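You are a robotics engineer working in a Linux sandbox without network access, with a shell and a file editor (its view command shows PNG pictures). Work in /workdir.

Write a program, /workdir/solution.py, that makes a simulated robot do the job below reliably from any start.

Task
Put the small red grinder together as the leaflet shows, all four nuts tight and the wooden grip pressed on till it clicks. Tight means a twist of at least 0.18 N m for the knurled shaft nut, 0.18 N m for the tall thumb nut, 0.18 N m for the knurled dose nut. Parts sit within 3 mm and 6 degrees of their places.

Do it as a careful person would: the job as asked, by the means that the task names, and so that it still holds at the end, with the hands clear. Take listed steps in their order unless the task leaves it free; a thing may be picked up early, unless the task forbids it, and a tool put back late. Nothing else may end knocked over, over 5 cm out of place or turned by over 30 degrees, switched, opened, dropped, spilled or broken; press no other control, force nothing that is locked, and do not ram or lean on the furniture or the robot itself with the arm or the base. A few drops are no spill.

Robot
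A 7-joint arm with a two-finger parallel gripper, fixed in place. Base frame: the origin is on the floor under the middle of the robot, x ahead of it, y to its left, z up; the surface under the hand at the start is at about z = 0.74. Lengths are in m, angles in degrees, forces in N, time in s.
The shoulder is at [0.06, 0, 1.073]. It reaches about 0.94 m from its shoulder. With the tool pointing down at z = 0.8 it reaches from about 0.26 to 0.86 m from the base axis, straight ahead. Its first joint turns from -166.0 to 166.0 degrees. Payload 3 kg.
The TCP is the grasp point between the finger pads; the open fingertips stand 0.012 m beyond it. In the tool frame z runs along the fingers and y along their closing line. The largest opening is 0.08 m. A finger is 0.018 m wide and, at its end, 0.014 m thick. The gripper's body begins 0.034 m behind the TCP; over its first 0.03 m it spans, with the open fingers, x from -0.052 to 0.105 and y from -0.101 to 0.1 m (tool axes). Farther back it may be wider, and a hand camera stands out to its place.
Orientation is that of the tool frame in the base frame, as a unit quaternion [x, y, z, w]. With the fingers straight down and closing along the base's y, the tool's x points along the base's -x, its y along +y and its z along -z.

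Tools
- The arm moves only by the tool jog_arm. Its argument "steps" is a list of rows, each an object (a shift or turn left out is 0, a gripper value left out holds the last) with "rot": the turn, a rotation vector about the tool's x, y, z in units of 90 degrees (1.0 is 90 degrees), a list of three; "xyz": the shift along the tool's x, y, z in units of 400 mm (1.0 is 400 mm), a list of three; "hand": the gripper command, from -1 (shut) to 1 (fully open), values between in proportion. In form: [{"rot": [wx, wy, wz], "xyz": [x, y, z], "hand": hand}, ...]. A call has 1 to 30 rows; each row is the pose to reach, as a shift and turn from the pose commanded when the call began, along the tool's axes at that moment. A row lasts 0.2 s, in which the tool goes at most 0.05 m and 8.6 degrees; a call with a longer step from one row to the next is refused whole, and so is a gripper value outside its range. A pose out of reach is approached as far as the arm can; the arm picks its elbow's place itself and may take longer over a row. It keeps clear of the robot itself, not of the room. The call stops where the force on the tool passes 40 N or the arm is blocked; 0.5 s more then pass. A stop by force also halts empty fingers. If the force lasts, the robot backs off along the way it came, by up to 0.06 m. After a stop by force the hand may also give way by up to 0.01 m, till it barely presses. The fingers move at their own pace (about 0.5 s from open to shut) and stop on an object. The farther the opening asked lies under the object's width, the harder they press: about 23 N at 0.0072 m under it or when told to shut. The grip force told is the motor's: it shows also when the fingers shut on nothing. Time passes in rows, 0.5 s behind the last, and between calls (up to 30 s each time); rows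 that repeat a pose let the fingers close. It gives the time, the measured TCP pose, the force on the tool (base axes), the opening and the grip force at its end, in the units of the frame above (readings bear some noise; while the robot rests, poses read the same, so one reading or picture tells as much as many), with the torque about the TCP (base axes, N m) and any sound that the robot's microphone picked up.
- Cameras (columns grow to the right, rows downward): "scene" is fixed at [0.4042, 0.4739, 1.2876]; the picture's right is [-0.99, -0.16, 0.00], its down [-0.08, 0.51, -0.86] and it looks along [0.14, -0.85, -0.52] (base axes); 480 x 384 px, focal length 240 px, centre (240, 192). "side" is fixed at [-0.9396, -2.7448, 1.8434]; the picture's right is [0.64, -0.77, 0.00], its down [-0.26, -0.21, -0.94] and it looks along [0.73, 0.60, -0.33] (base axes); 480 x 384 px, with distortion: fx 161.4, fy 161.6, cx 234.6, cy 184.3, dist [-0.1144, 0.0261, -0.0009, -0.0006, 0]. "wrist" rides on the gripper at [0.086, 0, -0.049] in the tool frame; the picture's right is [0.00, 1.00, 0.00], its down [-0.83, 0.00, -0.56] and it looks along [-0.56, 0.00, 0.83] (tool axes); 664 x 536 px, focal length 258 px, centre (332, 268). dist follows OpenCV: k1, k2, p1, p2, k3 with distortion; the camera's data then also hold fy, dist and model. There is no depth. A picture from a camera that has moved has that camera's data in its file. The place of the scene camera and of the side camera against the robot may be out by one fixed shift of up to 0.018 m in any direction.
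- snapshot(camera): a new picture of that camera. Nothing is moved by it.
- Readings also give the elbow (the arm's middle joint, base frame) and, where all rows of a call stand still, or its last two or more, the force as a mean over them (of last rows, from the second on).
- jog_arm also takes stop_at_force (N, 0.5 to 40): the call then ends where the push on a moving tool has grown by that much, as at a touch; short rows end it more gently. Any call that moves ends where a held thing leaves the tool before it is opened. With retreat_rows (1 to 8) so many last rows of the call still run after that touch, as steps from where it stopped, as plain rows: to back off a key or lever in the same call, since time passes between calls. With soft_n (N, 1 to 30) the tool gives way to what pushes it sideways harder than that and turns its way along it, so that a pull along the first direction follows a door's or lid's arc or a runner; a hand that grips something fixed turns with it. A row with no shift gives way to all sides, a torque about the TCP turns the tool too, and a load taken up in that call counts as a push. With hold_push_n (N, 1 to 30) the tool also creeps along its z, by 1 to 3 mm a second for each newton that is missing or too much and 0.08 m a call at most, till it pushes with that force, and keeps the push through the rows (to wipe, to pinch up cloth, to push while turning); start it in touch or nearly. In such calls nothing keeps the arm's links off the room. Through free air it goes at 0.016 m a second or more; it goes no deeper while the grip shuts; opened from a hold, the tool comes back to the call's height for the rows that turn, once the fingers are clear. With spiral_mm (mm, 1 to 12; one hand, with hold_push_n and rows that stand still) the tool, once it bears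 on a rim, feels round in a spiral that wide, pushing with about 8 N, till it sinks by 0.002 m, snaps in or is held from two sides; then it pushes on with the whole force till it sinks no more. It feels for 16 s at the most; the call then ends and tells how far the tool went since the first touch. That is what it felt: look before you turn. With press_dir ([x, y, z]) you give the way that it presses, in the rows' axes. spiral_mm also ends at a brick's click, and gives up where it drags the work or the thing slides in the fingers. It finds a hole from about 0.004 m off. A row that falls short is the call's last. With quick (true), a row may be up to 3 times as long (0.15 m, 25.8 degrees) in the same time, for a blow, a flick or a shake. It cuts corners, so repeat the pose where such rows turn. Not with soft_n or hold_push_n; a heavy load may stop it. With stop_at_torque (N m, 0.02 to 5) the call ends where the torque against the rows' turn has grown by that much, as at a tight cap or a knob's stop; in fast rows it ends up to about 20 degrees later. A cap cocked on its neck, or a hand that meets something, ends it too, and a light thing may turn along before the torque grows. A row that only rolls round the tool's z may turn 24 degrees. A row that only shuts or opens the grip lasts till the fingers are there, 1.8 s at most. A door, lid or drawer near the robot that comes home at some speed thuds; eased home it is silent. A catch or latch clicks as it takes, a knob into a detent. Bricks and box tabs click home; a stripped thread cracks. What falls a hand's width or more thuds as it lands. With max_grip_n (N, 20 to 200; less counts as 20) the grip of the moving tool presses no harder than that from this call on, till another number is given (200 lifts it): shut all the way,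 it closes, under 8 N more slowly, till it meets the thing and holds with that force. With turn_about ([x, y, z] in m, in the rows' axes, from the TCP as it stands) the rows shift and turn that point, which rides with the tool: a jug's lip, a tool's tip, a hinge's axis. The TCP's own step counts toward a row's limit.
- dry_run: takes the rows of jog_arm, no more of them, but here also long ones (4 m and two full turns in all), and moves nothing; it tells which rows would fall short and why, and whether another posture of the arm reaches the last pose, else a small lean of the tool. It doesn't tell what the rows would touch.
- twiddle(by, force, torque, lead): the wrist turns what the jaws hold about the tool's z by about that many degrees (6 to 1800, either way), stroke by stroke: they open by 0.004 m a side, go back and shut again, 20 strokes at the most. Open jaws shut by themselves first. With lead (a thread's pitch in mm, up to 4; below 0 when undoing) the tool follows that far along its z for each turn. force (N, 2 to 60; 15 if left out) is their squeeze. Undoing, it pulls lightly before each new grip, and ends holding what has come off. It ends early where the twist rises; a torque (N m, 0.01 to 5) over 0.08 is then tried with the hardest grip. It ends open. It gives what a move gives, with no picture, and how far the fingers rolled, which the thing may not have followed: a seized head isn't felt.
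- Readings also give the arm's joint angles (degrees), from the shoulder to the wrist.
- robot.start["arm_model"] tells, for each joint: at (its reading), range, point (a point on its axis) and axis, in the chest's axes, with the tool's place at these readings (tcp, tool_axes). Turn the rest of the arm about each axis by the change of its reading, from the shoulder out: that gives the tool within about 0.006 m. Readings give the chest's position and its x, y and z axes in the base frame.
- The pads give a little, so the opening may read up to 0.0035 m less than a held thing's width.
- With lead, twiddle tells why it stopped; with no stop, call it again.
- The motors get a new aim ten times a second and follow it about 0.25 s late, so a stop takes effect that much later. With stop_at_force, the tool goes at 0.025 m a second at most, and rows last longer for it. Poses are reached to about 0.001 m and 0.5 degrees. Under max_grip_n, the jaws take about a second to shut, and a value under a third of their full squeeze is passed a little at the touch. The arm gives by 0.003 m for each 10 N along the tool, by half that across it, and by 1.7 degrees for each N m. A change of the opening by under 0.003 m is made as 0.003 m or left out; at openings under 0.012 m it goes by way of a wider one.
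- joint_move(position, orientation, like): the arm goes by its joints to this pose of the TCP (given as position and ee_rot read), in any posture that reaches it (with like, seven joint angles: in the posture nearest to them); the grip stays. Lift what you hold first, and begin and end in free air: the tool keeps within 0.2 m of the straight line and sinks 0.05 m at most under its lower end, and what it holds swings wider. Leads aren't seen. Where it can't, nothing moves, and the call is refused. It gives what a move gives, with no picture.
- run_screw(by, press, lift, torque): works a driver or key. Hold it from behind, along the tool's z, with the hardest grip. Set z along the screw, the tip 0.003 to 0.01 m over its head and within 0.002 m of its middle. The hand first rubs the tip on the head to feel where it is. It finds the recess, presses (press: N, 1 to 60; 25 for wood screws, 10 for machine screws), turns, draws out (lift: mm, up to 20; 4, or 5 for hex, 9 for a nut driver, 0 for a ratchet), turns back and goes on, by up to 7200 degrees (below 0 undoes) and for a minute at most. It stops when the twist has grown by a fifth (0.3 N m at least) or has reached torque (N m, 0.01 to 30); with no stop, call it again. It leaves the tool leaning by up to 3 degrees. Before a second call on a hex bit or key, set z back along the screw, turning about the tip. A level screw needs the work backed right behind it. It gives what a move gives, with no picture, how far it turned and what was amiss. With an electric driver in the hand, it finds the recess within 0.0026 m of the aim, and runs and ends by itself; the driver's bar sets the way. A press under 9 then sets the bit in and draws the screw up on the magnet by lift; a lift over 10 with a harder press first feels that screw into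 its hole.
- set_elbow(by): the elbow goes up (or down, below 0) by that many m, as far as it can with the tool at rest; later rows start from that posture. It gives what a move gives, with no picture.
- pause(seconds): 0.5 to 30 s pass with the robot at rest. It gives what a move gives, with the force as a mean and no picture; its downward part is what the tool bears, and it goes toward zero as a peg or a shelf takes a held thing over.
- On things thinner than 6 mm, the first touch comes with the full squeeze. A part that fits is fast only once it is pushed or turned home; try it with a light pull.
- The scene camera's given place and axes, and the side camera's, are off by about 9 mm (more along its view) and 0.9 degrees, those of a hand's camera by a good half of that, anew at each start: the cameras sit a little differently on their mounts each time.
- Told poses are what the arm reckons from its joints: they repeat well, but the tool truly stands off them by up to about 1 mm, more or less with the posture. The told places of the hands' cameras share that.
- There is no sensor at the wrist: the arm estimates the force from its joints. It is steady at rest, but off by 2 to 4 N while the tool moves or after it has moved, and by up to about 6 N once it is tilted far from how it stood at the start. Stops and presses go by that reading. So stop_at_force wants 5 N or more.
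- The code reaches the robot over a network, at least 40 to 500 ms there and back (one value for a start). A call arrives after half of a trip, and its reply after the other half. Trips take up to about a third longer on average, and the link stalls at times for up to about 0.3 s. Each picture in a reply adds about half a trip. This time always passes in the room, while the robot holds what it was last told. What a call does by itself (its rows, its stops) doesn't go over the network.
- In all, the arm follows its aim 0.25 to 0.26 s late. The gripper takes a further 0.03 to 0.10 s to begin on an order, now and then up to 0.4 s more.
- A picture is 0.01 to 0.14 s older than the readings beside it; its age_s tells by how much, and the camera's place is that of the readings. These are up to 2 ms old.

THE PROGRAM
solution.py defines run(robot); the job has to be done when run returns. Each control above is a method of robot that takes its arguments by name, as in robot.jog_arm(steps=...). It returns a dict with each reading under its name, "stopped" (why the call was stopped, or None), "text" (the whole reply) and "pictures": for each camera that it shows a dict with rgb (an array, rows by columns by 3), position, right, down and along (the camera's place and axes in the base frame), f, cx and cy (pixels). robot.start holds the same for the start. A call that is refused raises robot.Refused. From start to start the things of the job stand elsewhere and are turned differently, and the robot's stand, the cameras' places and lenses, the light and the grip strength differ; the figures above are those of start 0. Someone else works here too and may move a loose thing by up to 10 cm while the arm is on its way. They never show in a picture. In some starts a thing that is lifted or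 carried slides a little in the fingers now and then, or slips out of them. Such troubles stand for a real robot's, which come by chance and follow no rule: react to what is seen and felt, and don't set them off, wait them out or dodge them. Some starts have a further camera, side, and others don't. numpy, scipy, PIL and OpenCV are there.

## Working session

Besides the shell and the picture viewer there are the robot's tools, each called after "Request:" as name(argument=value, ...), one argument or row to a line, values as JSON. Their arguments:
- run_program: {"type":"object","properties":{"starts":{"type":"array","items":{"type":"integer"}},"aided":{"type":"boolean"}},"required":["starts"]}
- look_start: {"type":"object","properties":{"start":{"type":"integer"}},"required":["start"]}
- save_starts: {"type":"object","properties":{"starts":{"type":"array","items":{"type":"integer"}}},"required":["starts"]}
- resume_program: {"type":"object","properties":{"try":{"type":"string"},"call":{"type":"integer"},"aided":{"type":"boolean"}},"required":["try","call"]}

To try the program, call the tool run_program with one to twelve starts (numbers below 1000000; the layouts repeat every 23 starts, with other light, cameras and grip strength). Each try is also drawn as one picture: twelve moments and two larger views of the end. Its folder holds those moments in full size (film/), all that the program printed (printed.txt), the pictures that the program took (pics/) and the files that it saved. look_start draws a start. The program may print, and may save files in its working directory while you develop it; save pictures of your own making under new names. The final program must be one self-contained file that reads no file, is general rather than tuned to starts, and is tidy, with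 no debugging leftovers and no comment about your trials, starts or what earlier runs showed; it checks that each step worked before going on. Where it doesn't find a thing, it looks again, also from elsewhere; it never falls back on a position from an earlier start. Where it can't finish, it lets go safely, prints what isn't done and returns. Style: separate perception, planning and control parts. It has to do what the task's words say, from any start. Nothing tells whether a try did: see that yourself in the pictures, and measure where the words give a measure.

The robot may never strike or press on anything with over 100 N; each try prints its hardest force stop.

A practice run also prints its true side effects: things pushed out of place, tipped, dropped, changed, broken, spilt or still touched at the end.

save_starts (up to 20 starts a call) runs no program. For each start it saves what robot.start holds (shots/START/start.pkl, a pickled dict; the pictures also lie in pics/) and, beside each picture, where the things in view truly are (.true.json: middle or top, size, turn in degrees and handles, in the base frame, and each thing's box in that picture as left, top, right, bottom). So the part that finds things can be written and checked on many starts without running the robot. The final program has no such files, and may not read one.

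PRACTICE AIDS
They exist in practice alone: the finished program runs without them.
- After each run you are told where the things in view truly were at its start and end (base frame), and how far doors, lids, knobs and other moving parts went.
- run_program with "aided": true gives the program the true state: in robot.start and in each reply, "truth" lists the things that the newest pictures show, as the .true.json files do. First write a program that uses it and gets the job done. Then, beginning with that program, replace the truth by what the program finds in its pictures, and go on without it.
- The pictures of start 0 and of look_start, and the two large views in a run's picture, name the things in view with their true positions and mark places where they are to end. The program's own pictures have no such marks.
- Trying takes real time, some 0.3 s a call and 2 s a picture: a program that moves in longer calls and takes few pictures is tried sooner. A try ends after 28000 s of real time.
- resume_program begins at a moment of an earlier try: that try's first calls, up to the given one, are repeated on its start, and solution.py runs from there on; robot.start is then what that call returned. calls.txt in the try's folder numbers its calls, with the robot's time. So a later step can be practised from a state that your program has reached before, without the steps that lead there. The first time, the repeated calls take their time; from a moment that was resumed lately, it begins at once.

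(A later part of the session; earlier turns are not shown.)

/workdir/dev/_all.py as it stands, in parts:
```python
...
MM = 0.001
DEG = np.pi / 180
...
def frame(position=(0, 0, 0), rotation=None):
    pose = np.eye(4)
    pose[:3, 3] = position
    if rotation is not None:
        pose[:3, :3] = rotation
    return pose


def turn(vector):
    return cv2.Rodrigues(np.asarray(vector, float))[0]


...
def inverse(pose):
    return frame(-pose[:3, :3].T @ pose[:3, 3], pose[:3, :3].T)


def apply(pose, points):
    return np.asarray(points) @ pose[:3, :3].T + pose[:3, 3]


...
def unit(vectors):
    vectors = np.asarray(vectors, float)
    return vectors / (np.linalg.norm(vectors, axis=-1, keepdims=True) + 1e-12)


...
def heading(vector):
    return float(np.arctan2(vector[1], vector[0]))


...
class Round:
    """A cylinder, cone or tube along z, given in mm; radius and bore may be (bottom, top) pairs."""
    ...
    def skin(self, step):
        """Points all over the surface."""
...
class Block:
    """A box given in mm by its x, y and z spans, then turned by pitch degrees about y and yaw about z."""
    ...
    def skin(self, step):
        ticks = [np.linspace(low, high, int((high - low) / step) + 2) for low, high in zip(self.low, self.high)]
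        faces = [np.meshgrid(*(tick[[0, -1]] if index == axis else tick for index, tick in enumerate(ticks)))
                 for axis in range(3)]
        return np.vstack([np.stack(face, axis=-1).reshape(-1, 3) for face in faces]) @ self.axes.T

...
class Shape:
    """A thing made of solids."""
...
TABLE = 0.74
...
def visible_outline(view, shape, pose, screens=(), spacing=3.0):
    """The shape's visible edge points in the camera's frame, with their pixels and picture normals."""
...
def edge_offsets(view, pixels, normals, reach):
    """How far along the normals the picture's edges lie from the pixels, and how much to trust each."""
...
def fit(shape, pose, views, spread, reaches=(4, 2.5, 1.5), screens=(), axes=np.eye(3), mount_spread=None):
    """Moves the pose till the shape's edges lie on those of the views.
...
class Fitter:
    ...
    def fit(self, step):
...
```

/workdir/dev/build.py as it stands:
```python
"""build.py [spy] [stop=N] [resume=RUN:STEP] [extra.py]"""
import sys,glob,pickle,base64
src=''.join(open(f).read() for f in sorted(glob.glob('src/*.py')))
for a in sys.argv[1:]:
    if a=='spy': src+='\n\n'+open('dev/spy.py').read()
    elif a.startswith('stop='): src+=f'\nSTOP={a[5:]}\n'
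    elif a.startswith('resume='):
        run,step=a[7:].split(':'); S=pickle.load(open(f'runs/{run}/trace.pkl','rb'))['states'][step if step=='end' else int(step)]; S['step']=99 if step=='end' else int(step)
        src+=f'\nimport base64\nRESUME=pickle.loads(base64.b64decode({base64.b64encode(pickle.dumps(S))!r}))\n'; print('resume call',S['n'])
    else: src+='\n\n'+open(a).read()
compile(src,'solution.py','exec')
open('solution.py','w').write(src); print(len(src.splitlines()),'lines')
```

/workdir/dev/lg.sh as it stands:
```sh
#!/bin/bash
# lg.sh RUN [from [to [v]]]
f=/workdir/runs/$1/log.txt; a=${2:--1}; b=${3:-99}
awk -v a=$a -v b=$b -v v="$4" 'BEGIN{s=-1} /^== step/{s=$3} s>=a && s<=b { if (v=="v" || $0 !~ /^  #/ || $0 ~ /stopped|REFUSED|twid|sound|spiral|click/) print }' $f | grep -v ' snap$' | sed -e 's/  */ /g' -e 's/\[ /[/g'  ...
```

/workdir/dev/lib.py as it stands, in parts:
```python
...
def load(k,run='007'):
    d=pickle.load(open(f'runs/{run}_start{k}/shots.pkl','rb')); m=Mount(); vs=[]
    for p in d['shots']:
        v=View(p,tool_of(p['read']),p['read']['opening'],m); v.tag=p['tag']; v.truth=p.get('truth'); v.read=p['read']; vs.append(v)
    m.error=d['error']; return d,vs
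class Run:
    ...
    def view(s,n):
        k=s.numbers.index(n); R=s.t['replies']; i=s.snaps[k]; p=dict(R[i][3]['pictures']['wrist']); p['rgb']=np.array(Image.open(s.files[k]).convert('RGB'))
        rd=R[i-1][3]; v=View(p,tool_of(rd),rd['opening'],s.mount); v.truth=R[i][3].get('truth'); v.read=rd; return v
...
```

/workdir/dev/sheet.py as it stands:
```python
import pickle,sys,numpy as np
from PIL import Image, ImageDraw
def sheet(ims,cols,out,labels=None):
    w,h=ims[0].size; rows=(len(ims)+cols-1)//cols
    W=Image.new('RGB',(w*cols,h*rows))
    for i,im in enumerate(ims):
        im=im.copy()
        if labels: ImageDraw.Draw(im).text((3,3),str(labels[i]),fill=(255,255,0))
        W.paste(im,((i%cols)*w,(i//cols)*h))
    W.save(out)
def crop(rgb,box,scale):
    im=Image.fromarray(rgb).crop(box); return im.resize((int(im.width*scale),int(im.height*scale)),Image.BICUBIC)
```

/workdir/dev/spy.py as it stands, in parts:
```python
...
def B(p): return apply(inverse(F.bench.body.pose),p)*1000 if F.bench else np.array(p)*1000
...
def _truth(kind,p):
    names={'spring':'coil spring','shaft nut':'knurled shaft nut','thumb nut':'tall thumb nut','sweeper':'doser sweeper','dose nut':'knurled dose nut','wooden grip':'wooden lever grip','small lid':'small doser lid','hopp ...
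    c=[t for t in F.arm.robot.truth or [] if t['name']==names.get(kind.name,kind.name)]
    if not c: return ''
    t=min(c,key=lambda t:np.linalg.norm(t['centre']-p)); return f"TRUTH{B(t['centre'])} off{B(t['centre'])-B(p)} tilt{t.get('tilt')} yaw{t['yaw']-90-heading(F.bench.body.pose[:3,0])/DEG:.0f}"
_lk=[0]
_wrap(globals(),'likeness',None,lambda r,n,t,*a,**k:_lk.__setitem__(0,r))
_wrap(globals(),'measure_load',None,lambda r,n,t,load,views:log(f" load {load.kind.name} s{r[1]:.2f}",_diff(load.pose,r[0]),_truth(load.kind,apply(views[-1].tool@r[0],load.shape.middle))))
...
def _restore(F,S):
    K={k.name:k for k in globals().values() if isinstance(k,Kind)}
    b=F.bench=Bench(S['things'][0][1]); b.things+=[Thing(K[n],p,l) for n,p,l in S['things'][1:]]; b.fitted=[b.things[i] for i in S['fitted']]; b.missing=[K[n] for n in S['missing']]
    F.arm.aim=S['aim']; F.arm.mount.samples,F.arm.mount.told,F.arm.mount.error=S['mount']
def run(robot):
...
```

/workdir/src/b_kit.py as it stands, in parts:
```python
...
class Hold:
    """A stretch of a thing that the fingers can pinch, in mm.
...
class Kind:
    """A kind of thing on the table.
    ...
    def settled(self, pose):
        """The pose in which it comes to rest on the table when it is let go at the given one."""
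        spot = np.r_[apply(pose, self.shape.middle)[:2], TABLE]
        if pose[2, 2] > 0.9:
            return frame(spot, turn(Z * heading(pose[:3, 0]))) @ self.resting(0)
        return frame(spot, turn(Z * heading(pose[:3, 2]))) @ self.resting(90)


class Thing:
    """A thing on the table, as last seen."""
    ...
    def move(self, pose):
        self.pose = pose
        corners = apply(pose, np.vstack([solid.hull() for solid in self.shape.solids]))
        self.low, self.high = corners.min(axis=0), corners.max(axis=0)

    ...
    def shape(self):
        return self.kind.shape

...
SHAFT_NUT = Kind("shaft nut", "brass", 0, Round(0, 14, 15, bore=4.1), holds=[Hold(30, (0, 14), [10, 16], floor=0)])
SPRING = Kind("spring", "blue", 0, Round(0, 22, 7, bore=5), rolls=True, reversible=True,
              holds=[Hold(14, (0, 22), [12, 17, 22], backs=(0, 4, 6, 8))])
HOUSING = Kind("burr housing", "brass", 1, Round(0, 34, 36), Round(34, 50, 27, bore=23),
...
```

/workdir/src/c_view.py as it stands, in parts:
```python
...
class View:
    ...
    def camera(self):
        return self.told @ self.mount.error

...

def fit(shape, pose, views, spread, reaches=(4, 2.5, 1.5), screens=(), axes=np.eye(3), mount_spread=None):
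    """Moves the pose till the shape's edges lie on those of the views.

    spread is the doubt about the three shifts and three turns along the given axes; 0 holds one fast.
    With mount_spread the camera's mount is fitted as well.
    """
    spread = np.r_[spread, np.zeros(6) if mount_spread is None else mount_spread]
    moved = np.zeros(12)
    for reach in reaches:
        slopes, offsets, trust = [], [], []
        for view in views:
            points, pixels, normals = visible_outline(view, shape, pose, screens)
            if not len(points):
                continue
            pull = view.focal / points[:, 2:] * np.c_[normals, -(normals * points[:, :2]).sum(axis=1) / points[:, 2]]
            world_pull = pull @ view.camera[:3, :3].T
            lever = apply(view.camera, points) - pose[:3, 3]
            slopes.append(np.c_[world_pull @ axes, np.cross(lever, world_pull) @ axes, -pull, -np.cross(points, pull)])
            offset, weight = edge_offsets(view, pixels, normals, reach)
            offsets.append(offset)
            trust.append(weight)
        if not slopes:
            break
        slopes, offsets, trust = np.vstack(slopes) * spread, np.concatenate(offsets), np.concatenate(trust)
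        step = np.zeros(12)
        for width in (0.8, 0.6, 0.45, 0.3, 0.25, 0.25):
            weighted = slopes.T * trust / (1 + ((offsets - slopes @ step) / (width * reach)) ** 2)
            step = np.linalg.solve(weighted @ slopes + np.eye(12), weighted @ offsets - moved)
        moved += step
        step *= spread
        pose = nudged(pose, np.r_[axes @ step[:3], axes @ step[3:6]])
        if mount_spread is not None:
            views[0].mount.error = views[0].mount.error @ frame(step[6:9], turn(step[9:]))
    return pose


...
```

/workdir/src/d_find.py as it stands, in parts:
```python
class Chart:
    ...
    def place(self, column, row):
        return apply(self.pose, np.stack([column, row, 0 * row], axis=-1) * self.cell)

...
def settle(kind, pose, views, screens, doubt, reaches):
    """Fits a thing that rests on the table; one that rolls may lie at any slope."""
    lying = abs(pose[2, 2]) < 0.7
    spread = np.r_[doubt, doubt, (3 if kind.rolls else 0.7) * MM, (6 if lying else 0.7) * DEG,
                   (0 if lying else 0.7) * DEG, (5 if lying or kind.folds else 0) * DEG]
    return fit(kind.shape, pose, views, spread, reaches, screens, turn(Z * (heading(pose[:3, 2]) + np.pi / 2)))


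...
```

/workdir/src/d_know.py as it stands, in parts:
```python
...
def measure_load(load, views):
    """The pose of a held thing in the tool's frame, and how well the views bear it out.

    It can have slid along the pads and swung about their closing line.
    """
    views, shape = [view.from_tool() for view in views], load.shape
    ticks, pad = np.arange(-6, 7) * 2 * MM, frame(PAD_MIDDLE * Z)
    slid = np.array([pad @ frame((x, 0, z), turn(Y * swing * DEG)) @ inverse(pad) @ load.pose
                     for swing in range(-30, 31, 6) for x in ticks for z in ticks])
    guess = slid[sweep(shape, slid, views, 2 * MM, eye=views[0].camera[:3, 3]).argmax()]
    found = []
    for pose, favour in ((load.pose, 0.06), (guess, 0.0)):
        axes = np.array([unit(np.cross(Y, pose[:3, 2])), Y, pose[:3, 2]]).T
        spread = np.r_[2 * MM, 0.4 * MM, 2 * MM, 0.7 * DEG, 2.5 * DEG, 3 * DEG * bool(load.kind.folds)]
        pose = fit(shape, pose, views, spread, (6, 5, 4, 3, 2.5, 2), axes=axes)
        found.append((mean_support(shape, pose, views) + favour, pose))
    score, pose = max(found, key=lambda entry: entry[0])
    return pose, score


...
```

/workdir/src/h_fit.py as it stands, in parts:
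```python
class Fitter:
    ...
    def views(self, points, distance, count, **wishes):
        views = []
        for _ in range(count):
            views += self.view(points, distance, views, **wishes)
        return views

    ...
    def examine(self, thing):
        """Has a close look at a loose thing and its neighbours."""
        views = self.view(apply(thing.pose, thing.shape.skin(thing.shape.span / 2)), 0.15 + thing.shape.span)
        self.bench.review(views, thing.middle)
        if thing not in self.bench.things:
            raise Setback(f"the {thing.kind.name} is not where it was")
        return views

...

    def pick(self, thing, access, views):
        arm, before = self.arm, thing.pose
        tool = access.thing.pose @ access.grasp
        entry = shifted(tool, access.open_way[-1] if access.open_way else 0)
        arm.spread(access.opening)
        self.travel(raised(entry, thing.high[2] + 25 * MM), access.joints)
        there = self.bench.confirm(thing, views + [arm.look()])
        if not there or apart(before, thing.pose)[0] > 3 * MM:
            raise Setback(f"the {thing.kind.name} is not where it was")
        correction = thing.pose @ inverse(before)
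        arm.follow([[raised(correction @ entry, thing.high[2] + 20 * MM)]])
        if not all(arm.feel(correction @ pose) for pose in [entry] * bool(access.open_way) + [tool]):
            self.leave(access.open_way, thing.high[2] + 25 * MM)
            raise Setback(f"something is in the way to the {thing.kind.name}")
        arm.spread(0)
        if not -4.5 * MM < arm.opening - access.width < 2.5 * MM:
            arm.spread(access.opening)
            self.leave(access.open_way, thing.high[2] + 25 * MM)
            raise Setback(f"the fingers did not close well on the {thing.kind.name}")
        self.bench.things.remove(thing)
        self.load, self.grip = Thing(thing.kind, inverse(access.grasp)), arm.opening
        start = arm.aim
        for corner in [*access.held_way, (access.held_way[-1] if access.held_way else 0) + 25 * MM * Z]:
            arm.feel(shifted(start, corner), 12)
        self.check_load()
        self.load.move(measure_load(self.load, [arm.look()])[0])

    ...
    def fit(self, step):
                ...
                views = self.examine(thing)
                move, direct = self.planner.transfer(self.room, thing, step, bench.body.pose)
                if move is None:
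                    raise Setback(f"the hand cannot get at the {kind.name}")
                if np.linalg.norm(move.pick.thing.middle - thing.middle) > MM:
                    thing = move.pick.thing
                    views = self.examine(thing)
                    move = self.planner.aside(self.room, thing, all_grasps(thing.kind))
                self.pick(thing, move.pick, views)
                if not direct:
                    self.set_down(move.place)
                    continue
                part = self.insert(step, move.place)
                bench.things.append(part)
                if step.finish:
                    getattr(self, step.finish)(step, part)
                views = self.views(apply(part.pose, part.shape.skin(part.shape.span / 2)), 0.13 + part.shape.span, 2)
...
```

View /workdir/v/a.png

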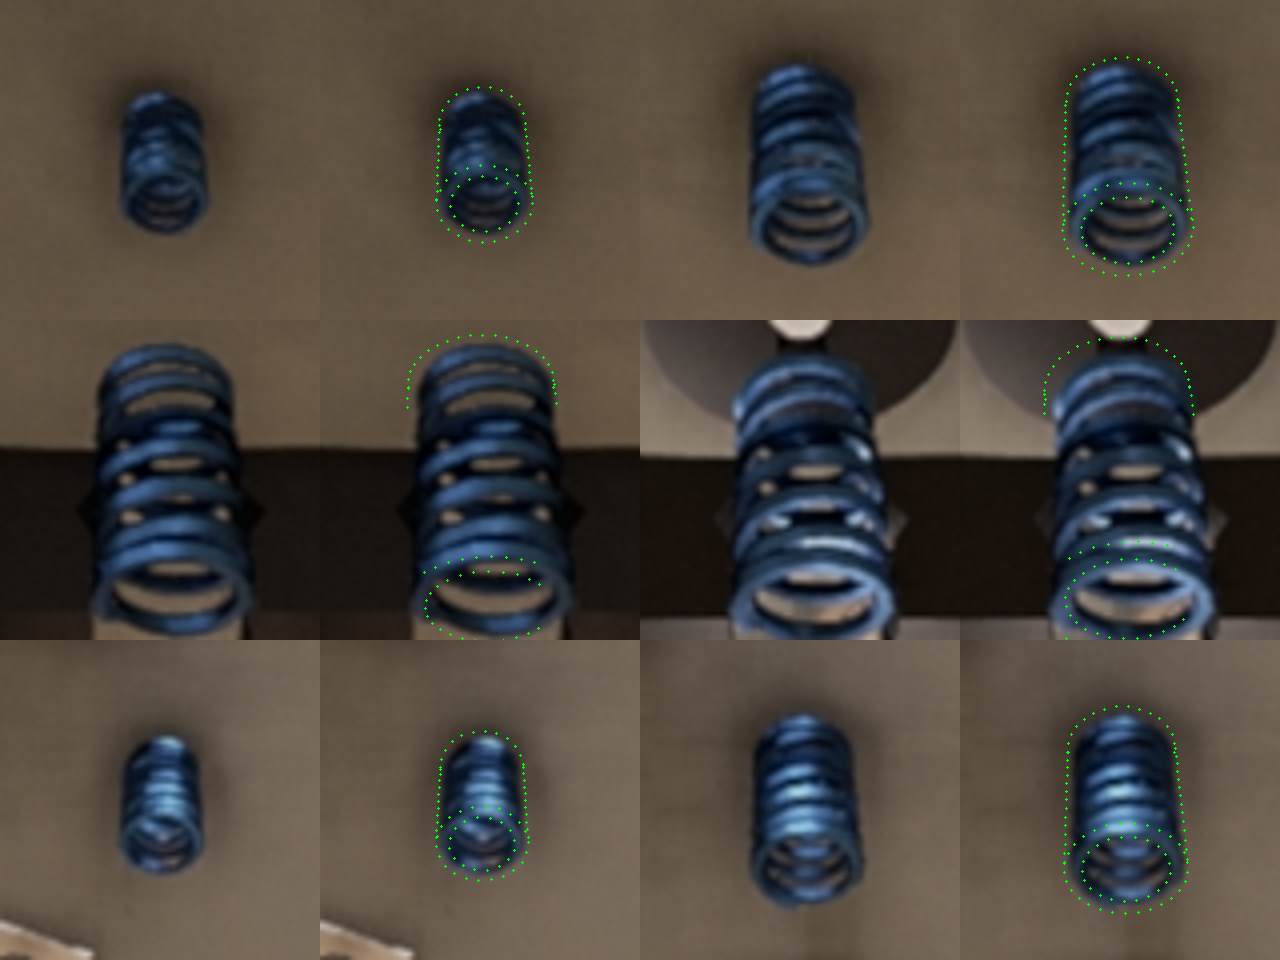

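```bash
cd /workdir && cat dev/dims.py; cat dev/truth.py; cat dev/t_comp.py
```

```text
"""dev tool: joint fit of drawing dimensions + hand-eye on stored shots"""
import sys,pickle,numpy as np,cv2
sys.path[:0]=['dev','src']
import a_geometry as G
from a_geometry import *
from sheet import *
np.set_printoptions(precision=3,suppress=True,linewidth=160)
def told(s):
    u,_,vt=np.linalg.svd(np.c_[s['right'],s['down'],s['along']]); return frame(s['position'],u@vt)
def proj(T,P):
    q=apply(T,P); return 257.6*q[:,:2]/q[:,2:]+[331.5,267.5]
def prep(s):
    if 'img' not in s: s['img']=cv2.GaussianBlur(np.sqrt(s['rgb'].astype(np.float32)+8),(0,0),0.6)
    return s['img']
def search(img,uv,n,R):
    t=np.arange(-R-1,R+1.01,0.25); tan=np.c_[-n[:,1],n[:,0]]
    prof=0
    for k in (-1,0,1):
        q=(uv[:,None]+k*tan[:,None]+t[None,:,None]*n[:,None]).astype(np.float32)
        prof=prof+cv2.remap(img,q[...,0],q[...,1],cv2.INTER_CUBIC,borderMode=cv2.BORDER_REPLICATE)/3
    g=np.linalg.norm(prof[:,4:]-prof[:,:-4],axis=2); t=t[2:-2]
    pk=(g[:,1:-1]>=g[:,:-2])&(g[:,1:-1]>g[:,2:])
    sc=np.where(pk,np.minimum(g[:,1:-1],3)*np.exp(-.5*(t[1:-1]/(0.7*R))**2),0)
    i=sc.argmax(1)+1; r=np.arange(len(uv)); a,b,c=g[r,i-1],g[r,i],g[r,i+1]
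    off=t[i]+0.25*np.clip(0.5*(a-c)/(a-2*b+c-1e-9),-1,1)
    return off,np.where(sc.max(1)>0,b,0)
_lp=G.line_points
def lp(a,b,step):
    n=10; sh=(np.arange(n)[:,None]+.5)/n; return a+sh*(b-a),np.tile(unit(b-a),(n,1))
def circ(self,radius,z,step):
    n=60; ang=self.gap+(np.arange(n)+.5)*2*(np.pi-self.gap)/n; c,s=np.cos(ang),np.sin(ang)
    return self.at+np.c_[radius*c,radius*s,0*c+z],np.c_[-s,c,0*c]
def fixed():
    G.line_points=lp; G.Round.circle=circ
def allpts(shape,eye):
    return map(np.vstack,zip(*(e for s in shape.solids for e in s.outline(eye,0.003))))
def okmask(uv): 
    return (uv[:,0]>6)&(uv[:,0]<658)&(uv[:,1]>6)&(uv[:,1]<490)&~((uv[:,1]>350)&(abs(uv[:,0]-332)>92))
def solve(build,P,sig,items,Rs=(6,4,3,2,1.5,1.5),mask=okmask):
    """P dict of params; sig dict of prior sigmas (free ones); items: list of (shot, fn(P)->T_cam_model)"""
    fixed(); P=dict(P); P0=dict(P); keys=list(sig)
    for R in Rs:
        sh=build(P); obs=[]
        for s,fn in items:
            T=fn(P); eye=inverse(T)[:3,3]; p,w=allpts(sh,eye); uv=proj(T,p); d=proj(T,p+w*1e-4)-uv; n=unit(np.c_[-d[:,1],d[:,0]])
            m=~sh.hides(p,eye)&mask(uv)&(apply(T,p)[:,2]>0.02); 
            if not m.any(): continue
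            off,g=search(prep(s),uv[m],n[m],R)
            obs.append((fn,eye,m,uv[m]+off[:,None]*n[m],n[m],np.clip((g-0.15)/0.5,0,1)))
        def res(Q):
            sh=build(Q); o=[]
            for fn,eye,m,tg,n,w in obs:
                p,_=allpts(sh,eye)
                o.append(((proj(fn(Q),p[m])-tg)*n).sum(1) if len(p)==len(m) else np.zeros(m.sum()))
            return np.concatenate(o)
        w0=np.concatenate([o[5] for o in obs]); r0=res(P)
        J=np.array([(res({**P,k:P[k]+0.01})-r0)/0.01 for k in keys]).T; J[abs(J)>500]=0
        s_=np.array([sig[k] for k in keys]); d0=np.array([P[k]-P0[k] for k in keys]); dx=np.zeros(len(keys))
        for it in range(8):
            r=r0+J@dx; w=w0/(1+(r/(0.25*R))**2)
            H=J.T@(w[:,None]*J)+np.diag(1/s_**2); dx=-np.linalg.solve(H,J.T@(w*r0)+d0/s_**2)
        for k,v in zip(keys,dx): P[k]+=v
    sd=np.sqrt(np.diag(np.linalg.inv(H)))
    return P,dict(zip(keys,sd)),np.median(abs(r[w0>.5]))
def cal(P): return frame(np.array([P['cx'],P['cy'],P['cz']])*MM,turn(np.array([P['ca'],P['cb'],P['cc']])*DEG))
def overlay(s,sh,T,scale=3,box=None):
    eye=inverse(T)[:3,3]; p,_=sh.outline(eye,0.002); uv=proj(T,p)
    if box is None:
        lo=np.maximum(uv.min(0)-10,0).astype(int); hi=np.minimum(uv.max(0)+10,[664,536]).astype(int); box=(*lo,*hi)
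    im=np.array(crop(s['rgb'],box,scale))
    for u,v in (uv-box[:2]+.5)*scale-.5: cv2.circle(im,(int(round(u)),int(round(v))),1,(0,255,0),-1)
    return Image.fromarray(im)
from lib import *
def truths(vs):
    out=[]
    for v in vs:
        for t in v.truth or []:
            if t['name'] in KN and not any(o['name']==t['name'] and np.linalg.norm(np.subtract(o['centre'],t['centre']))<0.012 for o in out): out.append(t)
    return out
KN={'burr carrier':CARRIER,'burr ring':RING,'coil spring':SPRING,'burr housing':HOUSING,'amber hopper':HOPPER,'finger guard':GUARD,'large hopper lid':LARGE_LID,'doser star':STAR,'dose plate':PLATE,'doser sweeper':SWEEPER,'doser glass':GLASS,'small doser lid':SMALL_LID,'grounds tray':TRAY,'knurled shaft nut':SHAFT_NUT,'tall thumb nut':THUMB_NUT,'knurled dose nut':DOSE_NUT,'wooden lever grip':GRIP}
def tpose(t):
    K=KN[t['name']]; R=turn(Z*(t['yaw']+(90 if K is GLASS else -90))*DEG)
    return K,frame(np.array(t['centre'])-R@K.shape.middle,R)
from truth import *
import _all
from collections import defaultdict
KINDS={k.name:k for k in vars(_all).values() if isinstance(k,Kind)}
def found(k): return [Thing(KINDS[n],P) for n,P in pickle.load(open(f'dev/found{k}.pkl','rb'))]
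def comps(kind,pose,views,body,screens):
    E,I,O,C=[],[],[],[]
    for v in views:
        E.append(support(kind.shape,pose,v,screens)); tint=v.tint(kind.tint,body)/255; sil=v.paint(np.zeros_like(v.clear),kind.shape,pose); free=v.uncovered(screens)>0
        I.append(tint[(sil>0)&free]); O.append(tint[(cv2.dilate(sil,np.ones((7,7)))>sil)&free])
        _,px,_=visible_outline(v,kind.shape,pose,screens,1.0); m=np.zeros_like(sil); px=np.round(px).astype(int); m[px[:,1],px[:,0]]=1
        m=(sil>cv2.dilate(m,np.ones((3,3))))&free; C.append(np.linalg.norm(v.grain[m],axis=1))
    return [np.concatenate(x).mean() if len(np.concatenate(x)) else 0 for x in (E,I,O,C)]
if __name__=='__main__':
  R=defaultdict(list)
  for k in range(12):
    d,vs=load(k); body=d['body']; use=[v for v in vs if v.tag!='search']; S=Search(body,use); F=found(k)
    for th in F[3:]:
        others=[t for t in F if t is not th]; scr=[(t.shape,t.pose) for t in others if t.shape.high[2]>25*MM]
        R[th.kind.name].append(comps(th.kind,th.pose,S.best_views(th.shape,th.pose,scr),body,scr))
        for K,tl in {RING:[(CARRIER,0),(THUMB_NUT,85),(THUMB_NUT,180)],CARRIER:[(RING,0),(SWEEPER,0)],STAR:[(SWEEPER,0),(THUMB_NUT,180)],SWEEPER:[(STAR,0)],LARGE_LID:[(TRAY,0)],SHAFT_NUT:[(PLATE,0)]}.get(th.kind,[]):
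            sc,P=S.examine(K,K.resting(tl),np.r_[th.middle[:2],TABLE],others)
            if P is not None: R[f'  {K.name[-7:]}{tl} on {th.kind.name[-7:]}'].append(comps(K,P,S.best_views(K.shape,P,scr),body,scr))
  np.set_printoptions(precision=2)
  for n,a in R.items(): print(f'{n:26s}',*[c+str(np.percentile(np.array(a)[:,i],[0,50,100])) for i,c in enumerate('EIOC')])
```

```bash
cd /workdir && cat > dev/t.py <<'E'
from lib import *
r=Run('009_start11')
groups=[([r.view(n) for n in ns],c) for ns,c in (((139,143),[0.205,0.662]),((166,170),[0.204,0.374]))]
res=[]
for rad,bore,z0,z1 in itertools.product((6.3,6.5,6.7),(4.7,4.9,5.1),(0.5,1,1.5,2),(20.5,21,21.5)):
    sh=Shape(Round(z0,z1,rad,bore=bore)); tot=0; out=[]
    for vs,c in groups:
        T=fit(sh,frame(c+[TABLE]),vs,np.r_[2*MM,2*MM,0,0,0,0],(3,2,1.5,1.2))
        offs=np.concatenate([edge_offsets(v,*visible_outline(v,sh,T,(),1.5)[1:],1.5)[0] for v in vs]); tot+=np.minimum(abs(offs),.7).mean(); out.append((T[:2,3]-c)*1000)
    res.append((tot,rad,bore,z0,z1,*out))
for x in sorted(res,key=lambda x:x[0])[:8]: print(x)
E
python3 dev/t.py
```

```text
(np.float64(0.7240933716402362), 6.5, 4.9, 1, 20.5, array([-0.153,  0.025]), array([-0.563,  0.358]))
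(np.float64(0.7255949315629058), 6.5, 4.7, 1, 20.5, array([-0.175,  0.068]), array([-0.551,  0.305]))
(np.float64(0.7306402855493102), 6.5, 4.7, 1.5, 21, array([ 0.064, -0.303]), array([-0.253,  0.1  ]))
(np.float64(0.731613856546896), 6.5, 4.7, 0.5, 20.5, array([-0.277,  0.211]), array([-0.584,  0.335]))
(np.float64(0.7326143678092976), 6.5, 4.7, 2, 20.5, array([-0.247,  0.102]), array([-0.57,  0.33]))
(np.float64(0.7356121369988036), 6.5, 4.9, 2, 20.5, array([-0.187,  0.011]), array([-0.564,  0.356]))
(np.float64(0.7367638369518235), 6.5, 4.9, 1.5, 21, array([ 0.084, -0.335]), array([-0.246,  0.121]))
(np.float64(0.7369657708478257), 6.5, 4.7, 1, 21, array([-0.041, -0.132]), array([-0.295,  0.12 ]))
```

```bash
cd /workdir && python3 - <<'E'
import re
p='src/b_kit.py'; s=open(p).read()
s=s.replace('''SPRING = Kind("spring", "blue", 0, Round(0, 22, 7, bore=5), rolls=True, reversible=True,
              holds=[Hold(14, (0, 22), [12, 17, 22], backs=(0, 4, 6, 8))])''','''SPRING = Kind("spring", "blue", 0, Round(1.2, 20.8, 6.5, bore=4.8), Block((5, 6), (-0.5, 0.5), (0, 22), edges=""),
              rolls=True, reversible=True, holds=[Hold(14, (0, 22), [12, 17, 22], backs=(0, 4, 6, 8))])''')
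open(p,'w').write(s)
p='src/h_fit.py'; s=open(p).read()
s=s.replace("def pick(self, thing, access, views):\n        arm, before = self.arm, thing.pose","def pick(self, thing, move, views):\n        arm, before, access = self.arm, thing.pose, move.pick")
s=s.replace("Thing(thing.kind, inverse(access.grasp)), arm.opening","Thing(thing.kind, inverse(move.place.grasp)), arm.opening")
s=s.replace("self.pick(thing, move.pick, views)","self.pick(thing, move, views)")
s=s.replace("views = self.view(apply(thing.pose, thing.shape.skin(thing.shape.span / 2)), 0.15 + thing.shape.span)","views = self.views(apply(thing.pose, thing.shape.skin(thing.shape.span / 2)), 0.15 + thing.shape.span, 2)")
open(p,'w').write(s)
p='src/d_know.py'; s=open(p).read()
s=s.replace('''        axes = np.array([unit(np.cross(Y, pose[:3, 2])), Y, pose[:3, 2]]).T
        spread = np.r_[2 * MM, 0.4 * MM, 2 * MM, 0.7 * DEG, 2.5 * DEG, 3 * DEG * bool(load.kind.folds)]
        pose = fit(shape, pose, views, spread, (6, 5, 4, 3, 2.5, 2), axes=axes)''','''        ray = unit((apply(pose, shape.middle) - views[0].camera[:3, 3]) * [1, 0, 1])
        axes = np.array([ray, Y, np.cross(ray, Y)]).T, np.array([unit(np.cross(Y, pose[:3, 2])), Y, pose[:3, 2]]).T
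        spread = np.r_[(0.15 if favour else 2) * MM, 0.4 * MM, 2 * MM, 0.7 * DEG, 1.5 * DEG, 3 * DEG * bool(load.kind.folds)]
        pose = fit(shape, pose, views, spread, (6, 5, 4, 3, 2.5, 2), axes=axes)''')
open(p,'w').write(s)
p='src/c_view.py'; s=open(p).read()
s=s.replace("screens=(), axes=np.eye(3), mount_spread=None):","screens=(), axes=(np.eye(3),) * 2, mount_spread=None):")
s=s.replace("along the given axes; 0","along the two sets of axes; 0")
s=s.replace("np.c_[world_pull @ axes, np.cross(lever, world_pull) @ axes,","np.c_[world_pull @ axes[0], np.cross(lever, world_pull) @ axes[1],")
s=s.replace("np.r_[axes @ step[:3], axes @ step[3:6]]","np.r_[axes[0] @ step[:3], axes[1] @ step[3:6]]")
open(p,'w').write(s)
p='src/d_find.py'; s=open(p).read()
s=s.replace("screens, turn(Z * (heading(pose[:3, 2]) + np.pi / 2)))","screens, [turn(Z * (heading(pose[:3, 2]) + np.pi / 2))] * 2)")
open(p,'w').write(s)
p='dev/spy.py'; s=open(p).read()
s=s.replace("""    t=min(c,key=lambda t:np.linalg.norm(t['centre']-p)); return f"TRUTH{B(t['centre'])} off{B(t['centre'])-B(p)} tilt""","""    t=min(c,key=lambda t:np.linalg.norm(t['centre']-p))
    if np.linalg.norm(t['centre']-p)>0.06: return ''
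    return f"TRUTH off{B(t['centre'])-B(p)} tilt""")
s=s.replace("F.arm.aim=S['aim'];","F.arm.aim=S['aim']; [t.move(t.kind.settled(t.pose)) for t in b.things if t.kind is SPRING and t.loose and globals().get('FIXSPRING')];")
open(p,'w').write(s)
E
echo "FIXSPRING=1" > v/x.py; python3 dev/build.py spy resume=008_start11:3 v/x.py
```

```text
resume call 135
2016 lines
```

Request:
resume_program(
  try="008_start11",
  call=135,
  aided=true,
)

```text
start 11: the program ran to its end; ended at 1496 s after 435 calls; force stops 1, the hardest at 40 N; side effects: deca guard is still touched; picture: runs/010_start11/film.png
truly, at the start (base frame, m): burr carrier middle [0.188, 0.731, 0.747], turned 160.0 degrees; burr ring middle [0.109, 0.655, 0.744], turned 96.0 degrees; coil spring middle [0.204, 0.374, 0.751], turned 118.0 degrees; coil spring middle [0.205, 0.662, 0.751], turned 59.0 degrees; burr housing middle [0.026, 0.784, 0.765], turned 48.0 degrees; amber hopper middle [0.375, 0.665, 0.789], turned 134.0 degrees; finger guard middle [0.269, 0.802, 0.778], turned 93.0 degrees; large hopper lid middle [0.627, 0.387, 0.755], turned -26.0 degrees; doser star middle [0.288, 0.227, 0.75], turned -98.0 degrees; dose plate middle [0.577, 0.218, 0.747], turned 43.0 degrees; doser sweeper middle [0.57, 0.126, 0.746], turned -136.0 degrees; doser glass middle [0.77, 0.168, 0.779], turned 54.0 degrees; small doser lid middle [0.611, 0.043, 0.755], turned -109.0 degrees; grounds tray middle [0.447, 0.27, 0.748], turned -49.0 degrees; knurled shaft nut middle [-0.02, 0.537, 0.747], turned 17.0 degrees; tall thumb nut middle [0.252, 0.529, 0.753], turned -119.0 degrees
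truly, at the end (base frame, m): burr housing middle [0.428, 0.456, 0.912], turned -45.0 degrees; amber hopper middle [0.428, 0.457, 0.973], turned 120.0 degrees; finger guard middle [0.268, 0.802, 0.802], turned 92.0 degrees; large hopper lid middle [0.627, 0.387, 0.755], turned -26.0 degrees; doser glass middle [0.348, 0.376, 0.879], turned -44.0 degrees; small doser lid middle [0.35, 0.378, 0.927], turned -65.0 degrees; grounds tray middle [0.447, 0.27, 0.748], turned -49.0 degrees; knurled shaft nut middle [0.428, 0.456, 0.909], turned -104.0 degrees; tall thumb nut middle [0.39, 0.494, 0.932], turned -6.0 degrees; leaflet middle [0.574, 0.772, 0.873], turned 135.0 degrees
there is no free way
54, in f
    t=time.process_time(); r=orig(*a,**k)
                             ~~~~^^^^^^^^
  File "solution.py", line 1898, in fit
    part = self.insert(step, move.place)
  File "solution.py", line 1819, in insert
    view = self.bring(access, clear + 12 * MM)
  File "solution.py", line 1794, in bring
    self.travel(shifted(place @ inverse(self.load.pose), above * Z), access.joints)
    ~~~~~~~~~~~^^^^^^^^^^^^^^^^^^^^^^^^^^^^^^^^^^^^^^^^^^^^^^^^^^^^^^^^^^^^^^^^^^^^
  File "solution.py", line 1683, in travel
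    raise Setback("there is no free way")
<run_path>.Setback: there is no free way
```

```bash
cd /workdir && W=210 dev/lg.sh 010_start11 3 16 | grep -v '^ body\|^ confirm\|^ File\|~~' | sed -e 's/ q\[[^]]*\]//g' | head -100
```

```text
== step 3 spring (call 136)
 plan 1s spring direct 1.6 [c0.0 lean0 w14 o27 at[12.4 -303. 12.9]] -> [c0.8 lean0 w14 o27 at[0. 54. 156.]]
 load spring s0.57 d[-1.5 0.4 4.5] r[0.4 23. -0.1] TRUTH off[-0.3 6. 3.4] tilt0 yaw103
 load spring s0.63 d[-0.2 -0. -0.3] r[0.2 -0. -0.1] TRUTH off[4.5 6.4 1.3] tilt22 yaw66
 #158 [11, 6.0] t383 [7.7 64.1 211.8] l23 F[0.4 -0.4 -0.6] o12.7 g25 stopped in row 4 (force)
 #159 [3, 8, 4] t390 [7.9 61.3 207.] l24 F[1.2 0.5 -0.8] o12.7 g25 the tool went since the first touch: [-0.0018, 0.0025, -0.0035] stopped in row 3: it sank and bears again, or is held
 inspect spring s0.12 at[0.2 51.8 172.1] d[0.2 -2.2 -7.9] r[0.4 0.4 -0.] TRUTH off[0.4 1.5 -27.1] tilt0 yaw72
== step 4 spring (call 167)
 plan 1s spring direct 1.7 [c0.1 lean0 w14 o27 at[216.4 -100.3 10.9]] -> [c0.8 lean0 w14 o27 at[0. -54. 156.]]
 load spring s0.59 d[-0.3 -0.2 -0.4] r[-0.5 0. 0.] TRUTH off[-0.3 0. -0.7] tilt1 yaw163
 load spring s0.64 d[-0. 0.2 -0.1] r[0.3 -0.2 0.] TRUTH off[-0.6 -0.1 -0.2] tilt0 yaw128
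 #189 [11, 6.0] t439 [0.2 -53. 170.1] l0 F[-0.9 0.2 2.] o12.6 g26 stopped in row 11 (force)
 inspect spring s0.65 at[0.2 -53.3 145.5] d[0.2 0.7 0.5] r[-0.4 0.8 -0.] TRUTH off[-0.2 -0.4 -0.5] tilt0 yaw129
== step 5 burr housing (call 197)
 plan 0s burr housing direct 0.0 [c0.0 lean0 w54 o67 at[52.7 -517. 24.9]] -> [c0.0 lean0 w54 o67 at[0. -0. 175.]]
 load burr housing s0.71 d[-0. 0.2 -0.3] r[-0.1 -0.1 -1.7] TRUTH off[-0.8 0.8 0.5] tilt0 yaw93
 load burr housing s0.75 d[0.2 0. -0.1] r[-0.1 0.1 -0.1] TRUTH off[0.4 0.4 0.3] tilt0 yaw-2
 #219 [6, 6.0] t482 [-0.2 -1.4 214.] l1 F[0.4 1. -1.6] o53.9 g25 stopped in row 5 (force)
 #220 [3, 8, 4] t490 [-0.6 0.1 194.4] l1 F[1.3 -0.8 -1.2] o53.9 g25 the tool went since the first touch: [0.0013, -0.0011, -0.0182] stopped in row 3: it sank and bears again, or is held
 inspect burr housing s0.67 at[-0.6 -0. 147.1] d[-0.6 -0. -2.9] r[0. 0.1 0.9] TRUTH off[0.6 0.2 -0.1] tilt0 yaw0
== step 6 thumb nut (call 228)
 plan 0s thumb nut direct 6.2 [c3.1 lean37 w26 o39 at[144.5 -172.1 13.4]] -> [c3.1 lean53 w26 o39 at[0. 54. 203.]]
 load thumb nut s0.74 d[0. 0.2 0.1] r[-0.2 0.4 0.2] TRUTH off[0.2 0.1 0.5] tilt90 yaw-103
 load thumb nut s0.70 d[0. 0.1 0.1] r[-0.1 -0.5 0.1] TRUTH off[-0.1 0.4 0.1] tilt0 yaw-20
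 #256 twid[1800.0, 20, 0.3, 1.25] t608 [-0. 53.5 221.9] l1 F[-1. 0.3 0.6] o37.4 g0 fingers rolled: 1040.0 strokes: 7
 #257 twid[1800.0, 20, 0.3, 1.25] t678 [0. 53.7 217.8] l0 F[0.1 0.9 0.3] o37.4 g0 fingers rolled: 1080.0 strokes: 7
 #258 twid[1800.0, 20, 0.3, 1.25] t698 [-0.2 53.8 217.6] l0 F[0.5 -0.1 -0.1] o37.4 g0 fingers rolled: 21.0 strokes: 2 stopped: the twist at the wrist rose to the torque asked for
 inspect thumb nut s0.30 at[-0.7 54. 162.5] d[-0.7 -0. -4.5] r[0.7 1.2 -0.] TRUTH off[0.2 0.2 10.5] tilt0 yaw-13
== step 7 thumb nut (call 265)
 plan 1s thumb nut direct 6.9 [c1.9 lean29 w26 o39 at[73. -175.5 13.5]] -> [c4.1 lean60 w26 o39 at[0. -54. 203.]]
 load thumb nut s0.74 d[-0.9 0.1 -0.7] r[0.2 2.3 -0.4] TRUTH off[0. 0.6 0.3] tilt90 yaw17
 load thumb nut s0.64 d[0. 0.2 0.2] r[0. -0.6 -0.1] TRUTH off[-0.4 -1. -0.4] tilt1 yaw30
 #293 twid[1800.0, 20, 0.3, 1.25] t816 [0.3 -54.2 222.4] l0 F[0. 0.4 0.4] o38.4 g0 fingers rolled: 1050.0 strokes: 7
 #294 twid[1800.0, 20, 0.3, 1.25] t885 [0.3 -54.5 218.8] l1 F[1.2 -0.2 1.6] o37.4 g0 fingers rolled: 1070.0 strokes: 7
 #295 twid[1800.0, 20, 0.3, 1.25] t907 [0.1 -54.8 217.9] l1 F[0.2 1.4 -0.2] o36.6 g0 fingers rolled: 45.0 strokes: 2 stopped: the twist at the wrist rose to the torque asked for
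 inspect thumb nut s0.37 at[-1. -54.2 161.5] d[-1. -0.2 -5.5] r[-0.7 1.6 -0.] TRUTH off[0.5 0.4 11.5] tilt0 yaw39
== step 8 doser star (call 302)
 plan 0s doser star direct 4.1 [c1.0 lean30 w22 o35 at[261.1 63.3 10.5]] -> [c2.0 lean30 w22 o35 at[112. -0. 110.]]
 load doser star s0.56 d[-0.1 0.4 -0.] r[-0.8 -0.8 -0.9] TRUTH off[-0.7 0.4 -0.6] tilt0 yaw-53
 load doser star s0.75 d[-0.2 -0.4 -0.1] r[0.5 -1.5 1.2] TRUTH off[0.3 0. -0.8] tilt2 yaw59
 #324 [13, 6.0] t955 [114. -0.6 129.3] l32 F[1. 0.3 0.7] o20.4 g25 stopped in row 13 (force)
 inspect doser star s0.58 at[111.8 -0. 100.2] d[-0.2 -0. 0.2] r[-0.1 0.2 -1.1] TRUTH off[-0.1 0.3 -0.2] tilt0 yaw59
== step 9 dose plate (call 332)
 plan 0s dose plate direct 1.6 [c0.5 lean20 w22 o35 at[62.8 273.8 7.5]] -> [c0.7 lean20 w22 o35 at[112. -0. 127.]]
 load dose plate s0.72 d[0.2 -0. 0.5] r[0.3 0. 0.1] TRUTH off[-0.1 0.4 0.4] tilt0 yaw85
 load dose plate s0.73 d[-0.1 0.1 0.1] r[-0.3 0.3 -0.1] TRUTH off[-0.5 1.1 -0.1] tilt0 yaw209
 #354 [9, 6.0] t1004 [114.2 -1.2 139.6] l20 F[-0.3 1.1 1.1] o20.1 g25 stopped in row 9 (force)
 inspect dose plate s0.74 at[112.4 -0.2 120.8] d[0.4 -0.2 0.8] r[-0.1 0.2 0.] TRUTH off[-0. -0.2 -0.8] tilt0 yaw209
== step 10 sweeper (call 362)
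 plan 0s sweeper direct 1.9 [c0.3 lean15 w22 o35 at[133. 333.7 6.5]] -> [c0.5 lean15 w22 o35 at[112. -0. 140.]]
 load sweeper s0.77 d[-0.1 -0.1 -0.] r[0.5 0.9 -0.6] TRUTH off[0.5 0.2 -0.7] tilt1 yaw-89
 load sweeper s0.71 d[-0. 0.1 -0.1] r[-0. -0.6 -0.3] TRUTH off[-0. -0.4 -0.2] tilt1 yaw0
 #384 [7, 6.0] t1050 [112.8 -0.9 152.5] l15 F[-0.7 1.3 1.9] o20.8 g25 stopped in row 7 (force)
 inspect sweeper s0.72 at[111.9 -0.5 134.5] d[-0.1 -0.5 0.5] r[0.1 0.4 0.5] TRUTH off[0.5 0.1 -0.5] tilt0 yaw0
== step 11 dose nut (call 392)
 plan 0s dose nut direct 0.1 [c0.1 lean5 w28 o41 at[236.6 225.7 8.7]] -> [c0.0 lean5 w28 o41 at[112. -0. 161.]]
 load dose nut s0.82 d[-0.8 -0. -1.1] r[0. 0.7 0.] TRUTH off[-0.6 0.2 -0.2] tilt0 yaw90
 load dose nut s0.77 d[-0. -0. 0.1] r[0.3 0.3 0.] 
 #414 [3, 6.0] t1092 [112.7 0.7 168.2] l4 F[0.3 0.6 1.3] o27.3 g25 stopped in row 3 (force)
 #420 twid[1800.0, 20, 0.3, 1.25] t1161 [112.2 -0.3 168.6] l0 F[0.4 -0.2 1.1] o42.1 g0 fingers rolled: 1020.0 strokes: 7
 #421 twid[460.8, 20, 0.3, 1.25] t1197 [112.2 0.1 166.7] l1 F[0.4 -0.6 1.] o42.1 g0 fingers rolled: 461.0 strokes: 4
 #422 twid[360.0, 20, 0.3, 0.12] t1224 [111.5 0.1 165.4] l1 F[0.2 0. 1.2] o42.0 g0 fingers rolled: 360.0 strokes: 3
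 #423 twid[360.0, 20, 0.3, 0.12] t1258 [112.1 -0.5 164.6] l1 F[-0.3 -0.1 1.7] o41.7 g0 fingers rolled: 330.0 strokes: 4 stopped: the twist at the wrist rose to the torque asked for
 inspect dose nut s0.71 at[111.9 0.1 145.8] d[-0.1 0.1 -0.2] r[-0.8 -0.2 -0.] 
== step 12 doser glass (call 430)
 plan 0s doser glass direct 0.6 [c0.1 lean0 w4 o17 at[-38.3 443. 39.3]] -> [c0.5 lean0 w4 o17 at[112. -0. 139.]]
 load doser glass s0.61 d[-1.2 0.2 2.6] r[-0.1 -0.2 1.9] TRUTH off[-0.9 2.6 -0.1] tilt0 yaw97
 load doser glass s0.75 d[0.1 -0.2 0.] r[0.2 0. 0.2] TRUTH off[2.1 0.3 -0.] tilt1 yaw1
 #451 [17, 6.0] t1303 [117.4 40.5 174.4] l1 F[0.2 -0.6 2.2] o3.3 g25 stopped in row 17 (force)
 inspect doser glass s0.68 at[111.4 -0.1 100.5] d[-0.6 -0.1 0.5] r[0.1 -0.1 1.4] TRUTH off[2.5 -0.2 -0.5] tilt0 yaw1
== step 13 wooden grip (call 459)
 plan 0s wooden grip direct 4.6 [c0.9 lean28 w24 o37 at[166.1 -437.8 10.3]] -> [c3.2 lean53 w24 o37 at[112. 90. 108.]]
 load wooden grip s0.58 d[0.4 0.3 0.4] r[-0.1 -4. 0.2] TRUTH off[0.3 -0.2 0.] tilt82 yaw163
 load wooden grip s0.78 d[-0.1 -0.2 -0.1] r[-0.1 -1.3 0.1] TRUTH off[-0.4 -0.9 0.9] tilt6 yaw11
 #481 [4, 6.0] t1358 [112.6 93. 121.8] l47 F[-1.3 -2.6 3.4] o22.5 g25 stopped in row 4 (force)
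 #487 [9, 28] t1373 [110.9 89.2 140.4] l0 F[-1. -0.5 4.1] o0.0 g0 heard: snap stopped in row 9: the force on the tool passed its limit at 40 N (the readings are from after the stop); th
 inspect wooden grip s0.53 at[111.6 90.2 93.2] d[-0.4 0.2 3.2] r[-1.1 0.6 0.] 
== step 14 small lid (call 494)
 plan 0s small lid direct 0.0 [c0.0 lean0 w16 o29 at[161.8 421.7 15.4]] -> [c0.0 lean0 w16 o29 at[112. -0. 187.]]
 load small lid s0.61 d[-0.3 -0.1 -0.5] r[-0.1 -0.6 0.] TRUTH off[0.6 -0.1 -0.4] tilt0 yaw-64
 load small lid s0.75 d[0.1 0. -0.] r[0.2 0. 0.] TRUTH off[0.6 0.4 0.1] tilt1 yaw-20
 #516 [3, 6.0] t1417 [110.3 0.3 195.2] l1 F[0. 0.5 2.8] o16.6 g26 stopped in row 3 (force)
 inspect small lid s0.79 at[110.7 0.5 174.2] d[-1.3 0.5 2.2] r[0. 0.2 -0.] TRUTH off[-0.5 -0.2 -2.2] tilt0 yaw-20
== step 15 hopper (call 524)
 plan 0s hopper direct 0.0 [c0.0 lean0 w3 o16 at[-111. -185.3 49.]] -> [c0.0 lean0 w3 o16 at[0. -0. 234.]]
 load hopper s0.66 d[0. 0.5 -0.1] r[-0. 0.3 0.] TRUTH off[0.4 0.4 -0.8] tilt0 yaw180
 load hopper s0.76 d[-0. 0.2 0.] r[-0.2 -0.1 0.] TRUTH off[0.6 0.6 -0.] tilt0 yaw165
 #546 [4, 6.0] t1460 [40.6 -34.7 275.1] l0 F[0.2 0.1 2.3] o3.4 g25 stopped in row 4 (force)
 inspect hopper s0.59 at[0.5 -0.3 185.1] d[0.5 -0.3 0.1] r[0.1 0.2 -0.] TRUTH off[-1.4 -0.1 -1.1] tilt0 yaw165
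== step 16 finger guard (call 554)
 plan 0s finger guard direct 0.4 [c0.3 lean10 w14 o27 at[-131.8 -357.9 36.8]] -> [c0.1 lean10 w14 o27 at[0. -0. 242.5]]
 load finger guard s0.62 d[-0.2 0.2 -0.2] r[0.1 0.2 -0.] TRUTH off[0.6 0.8 -0.3] tilt0 yaw137
 SETBACK there is no free way
Traceback (most recent call last):
```

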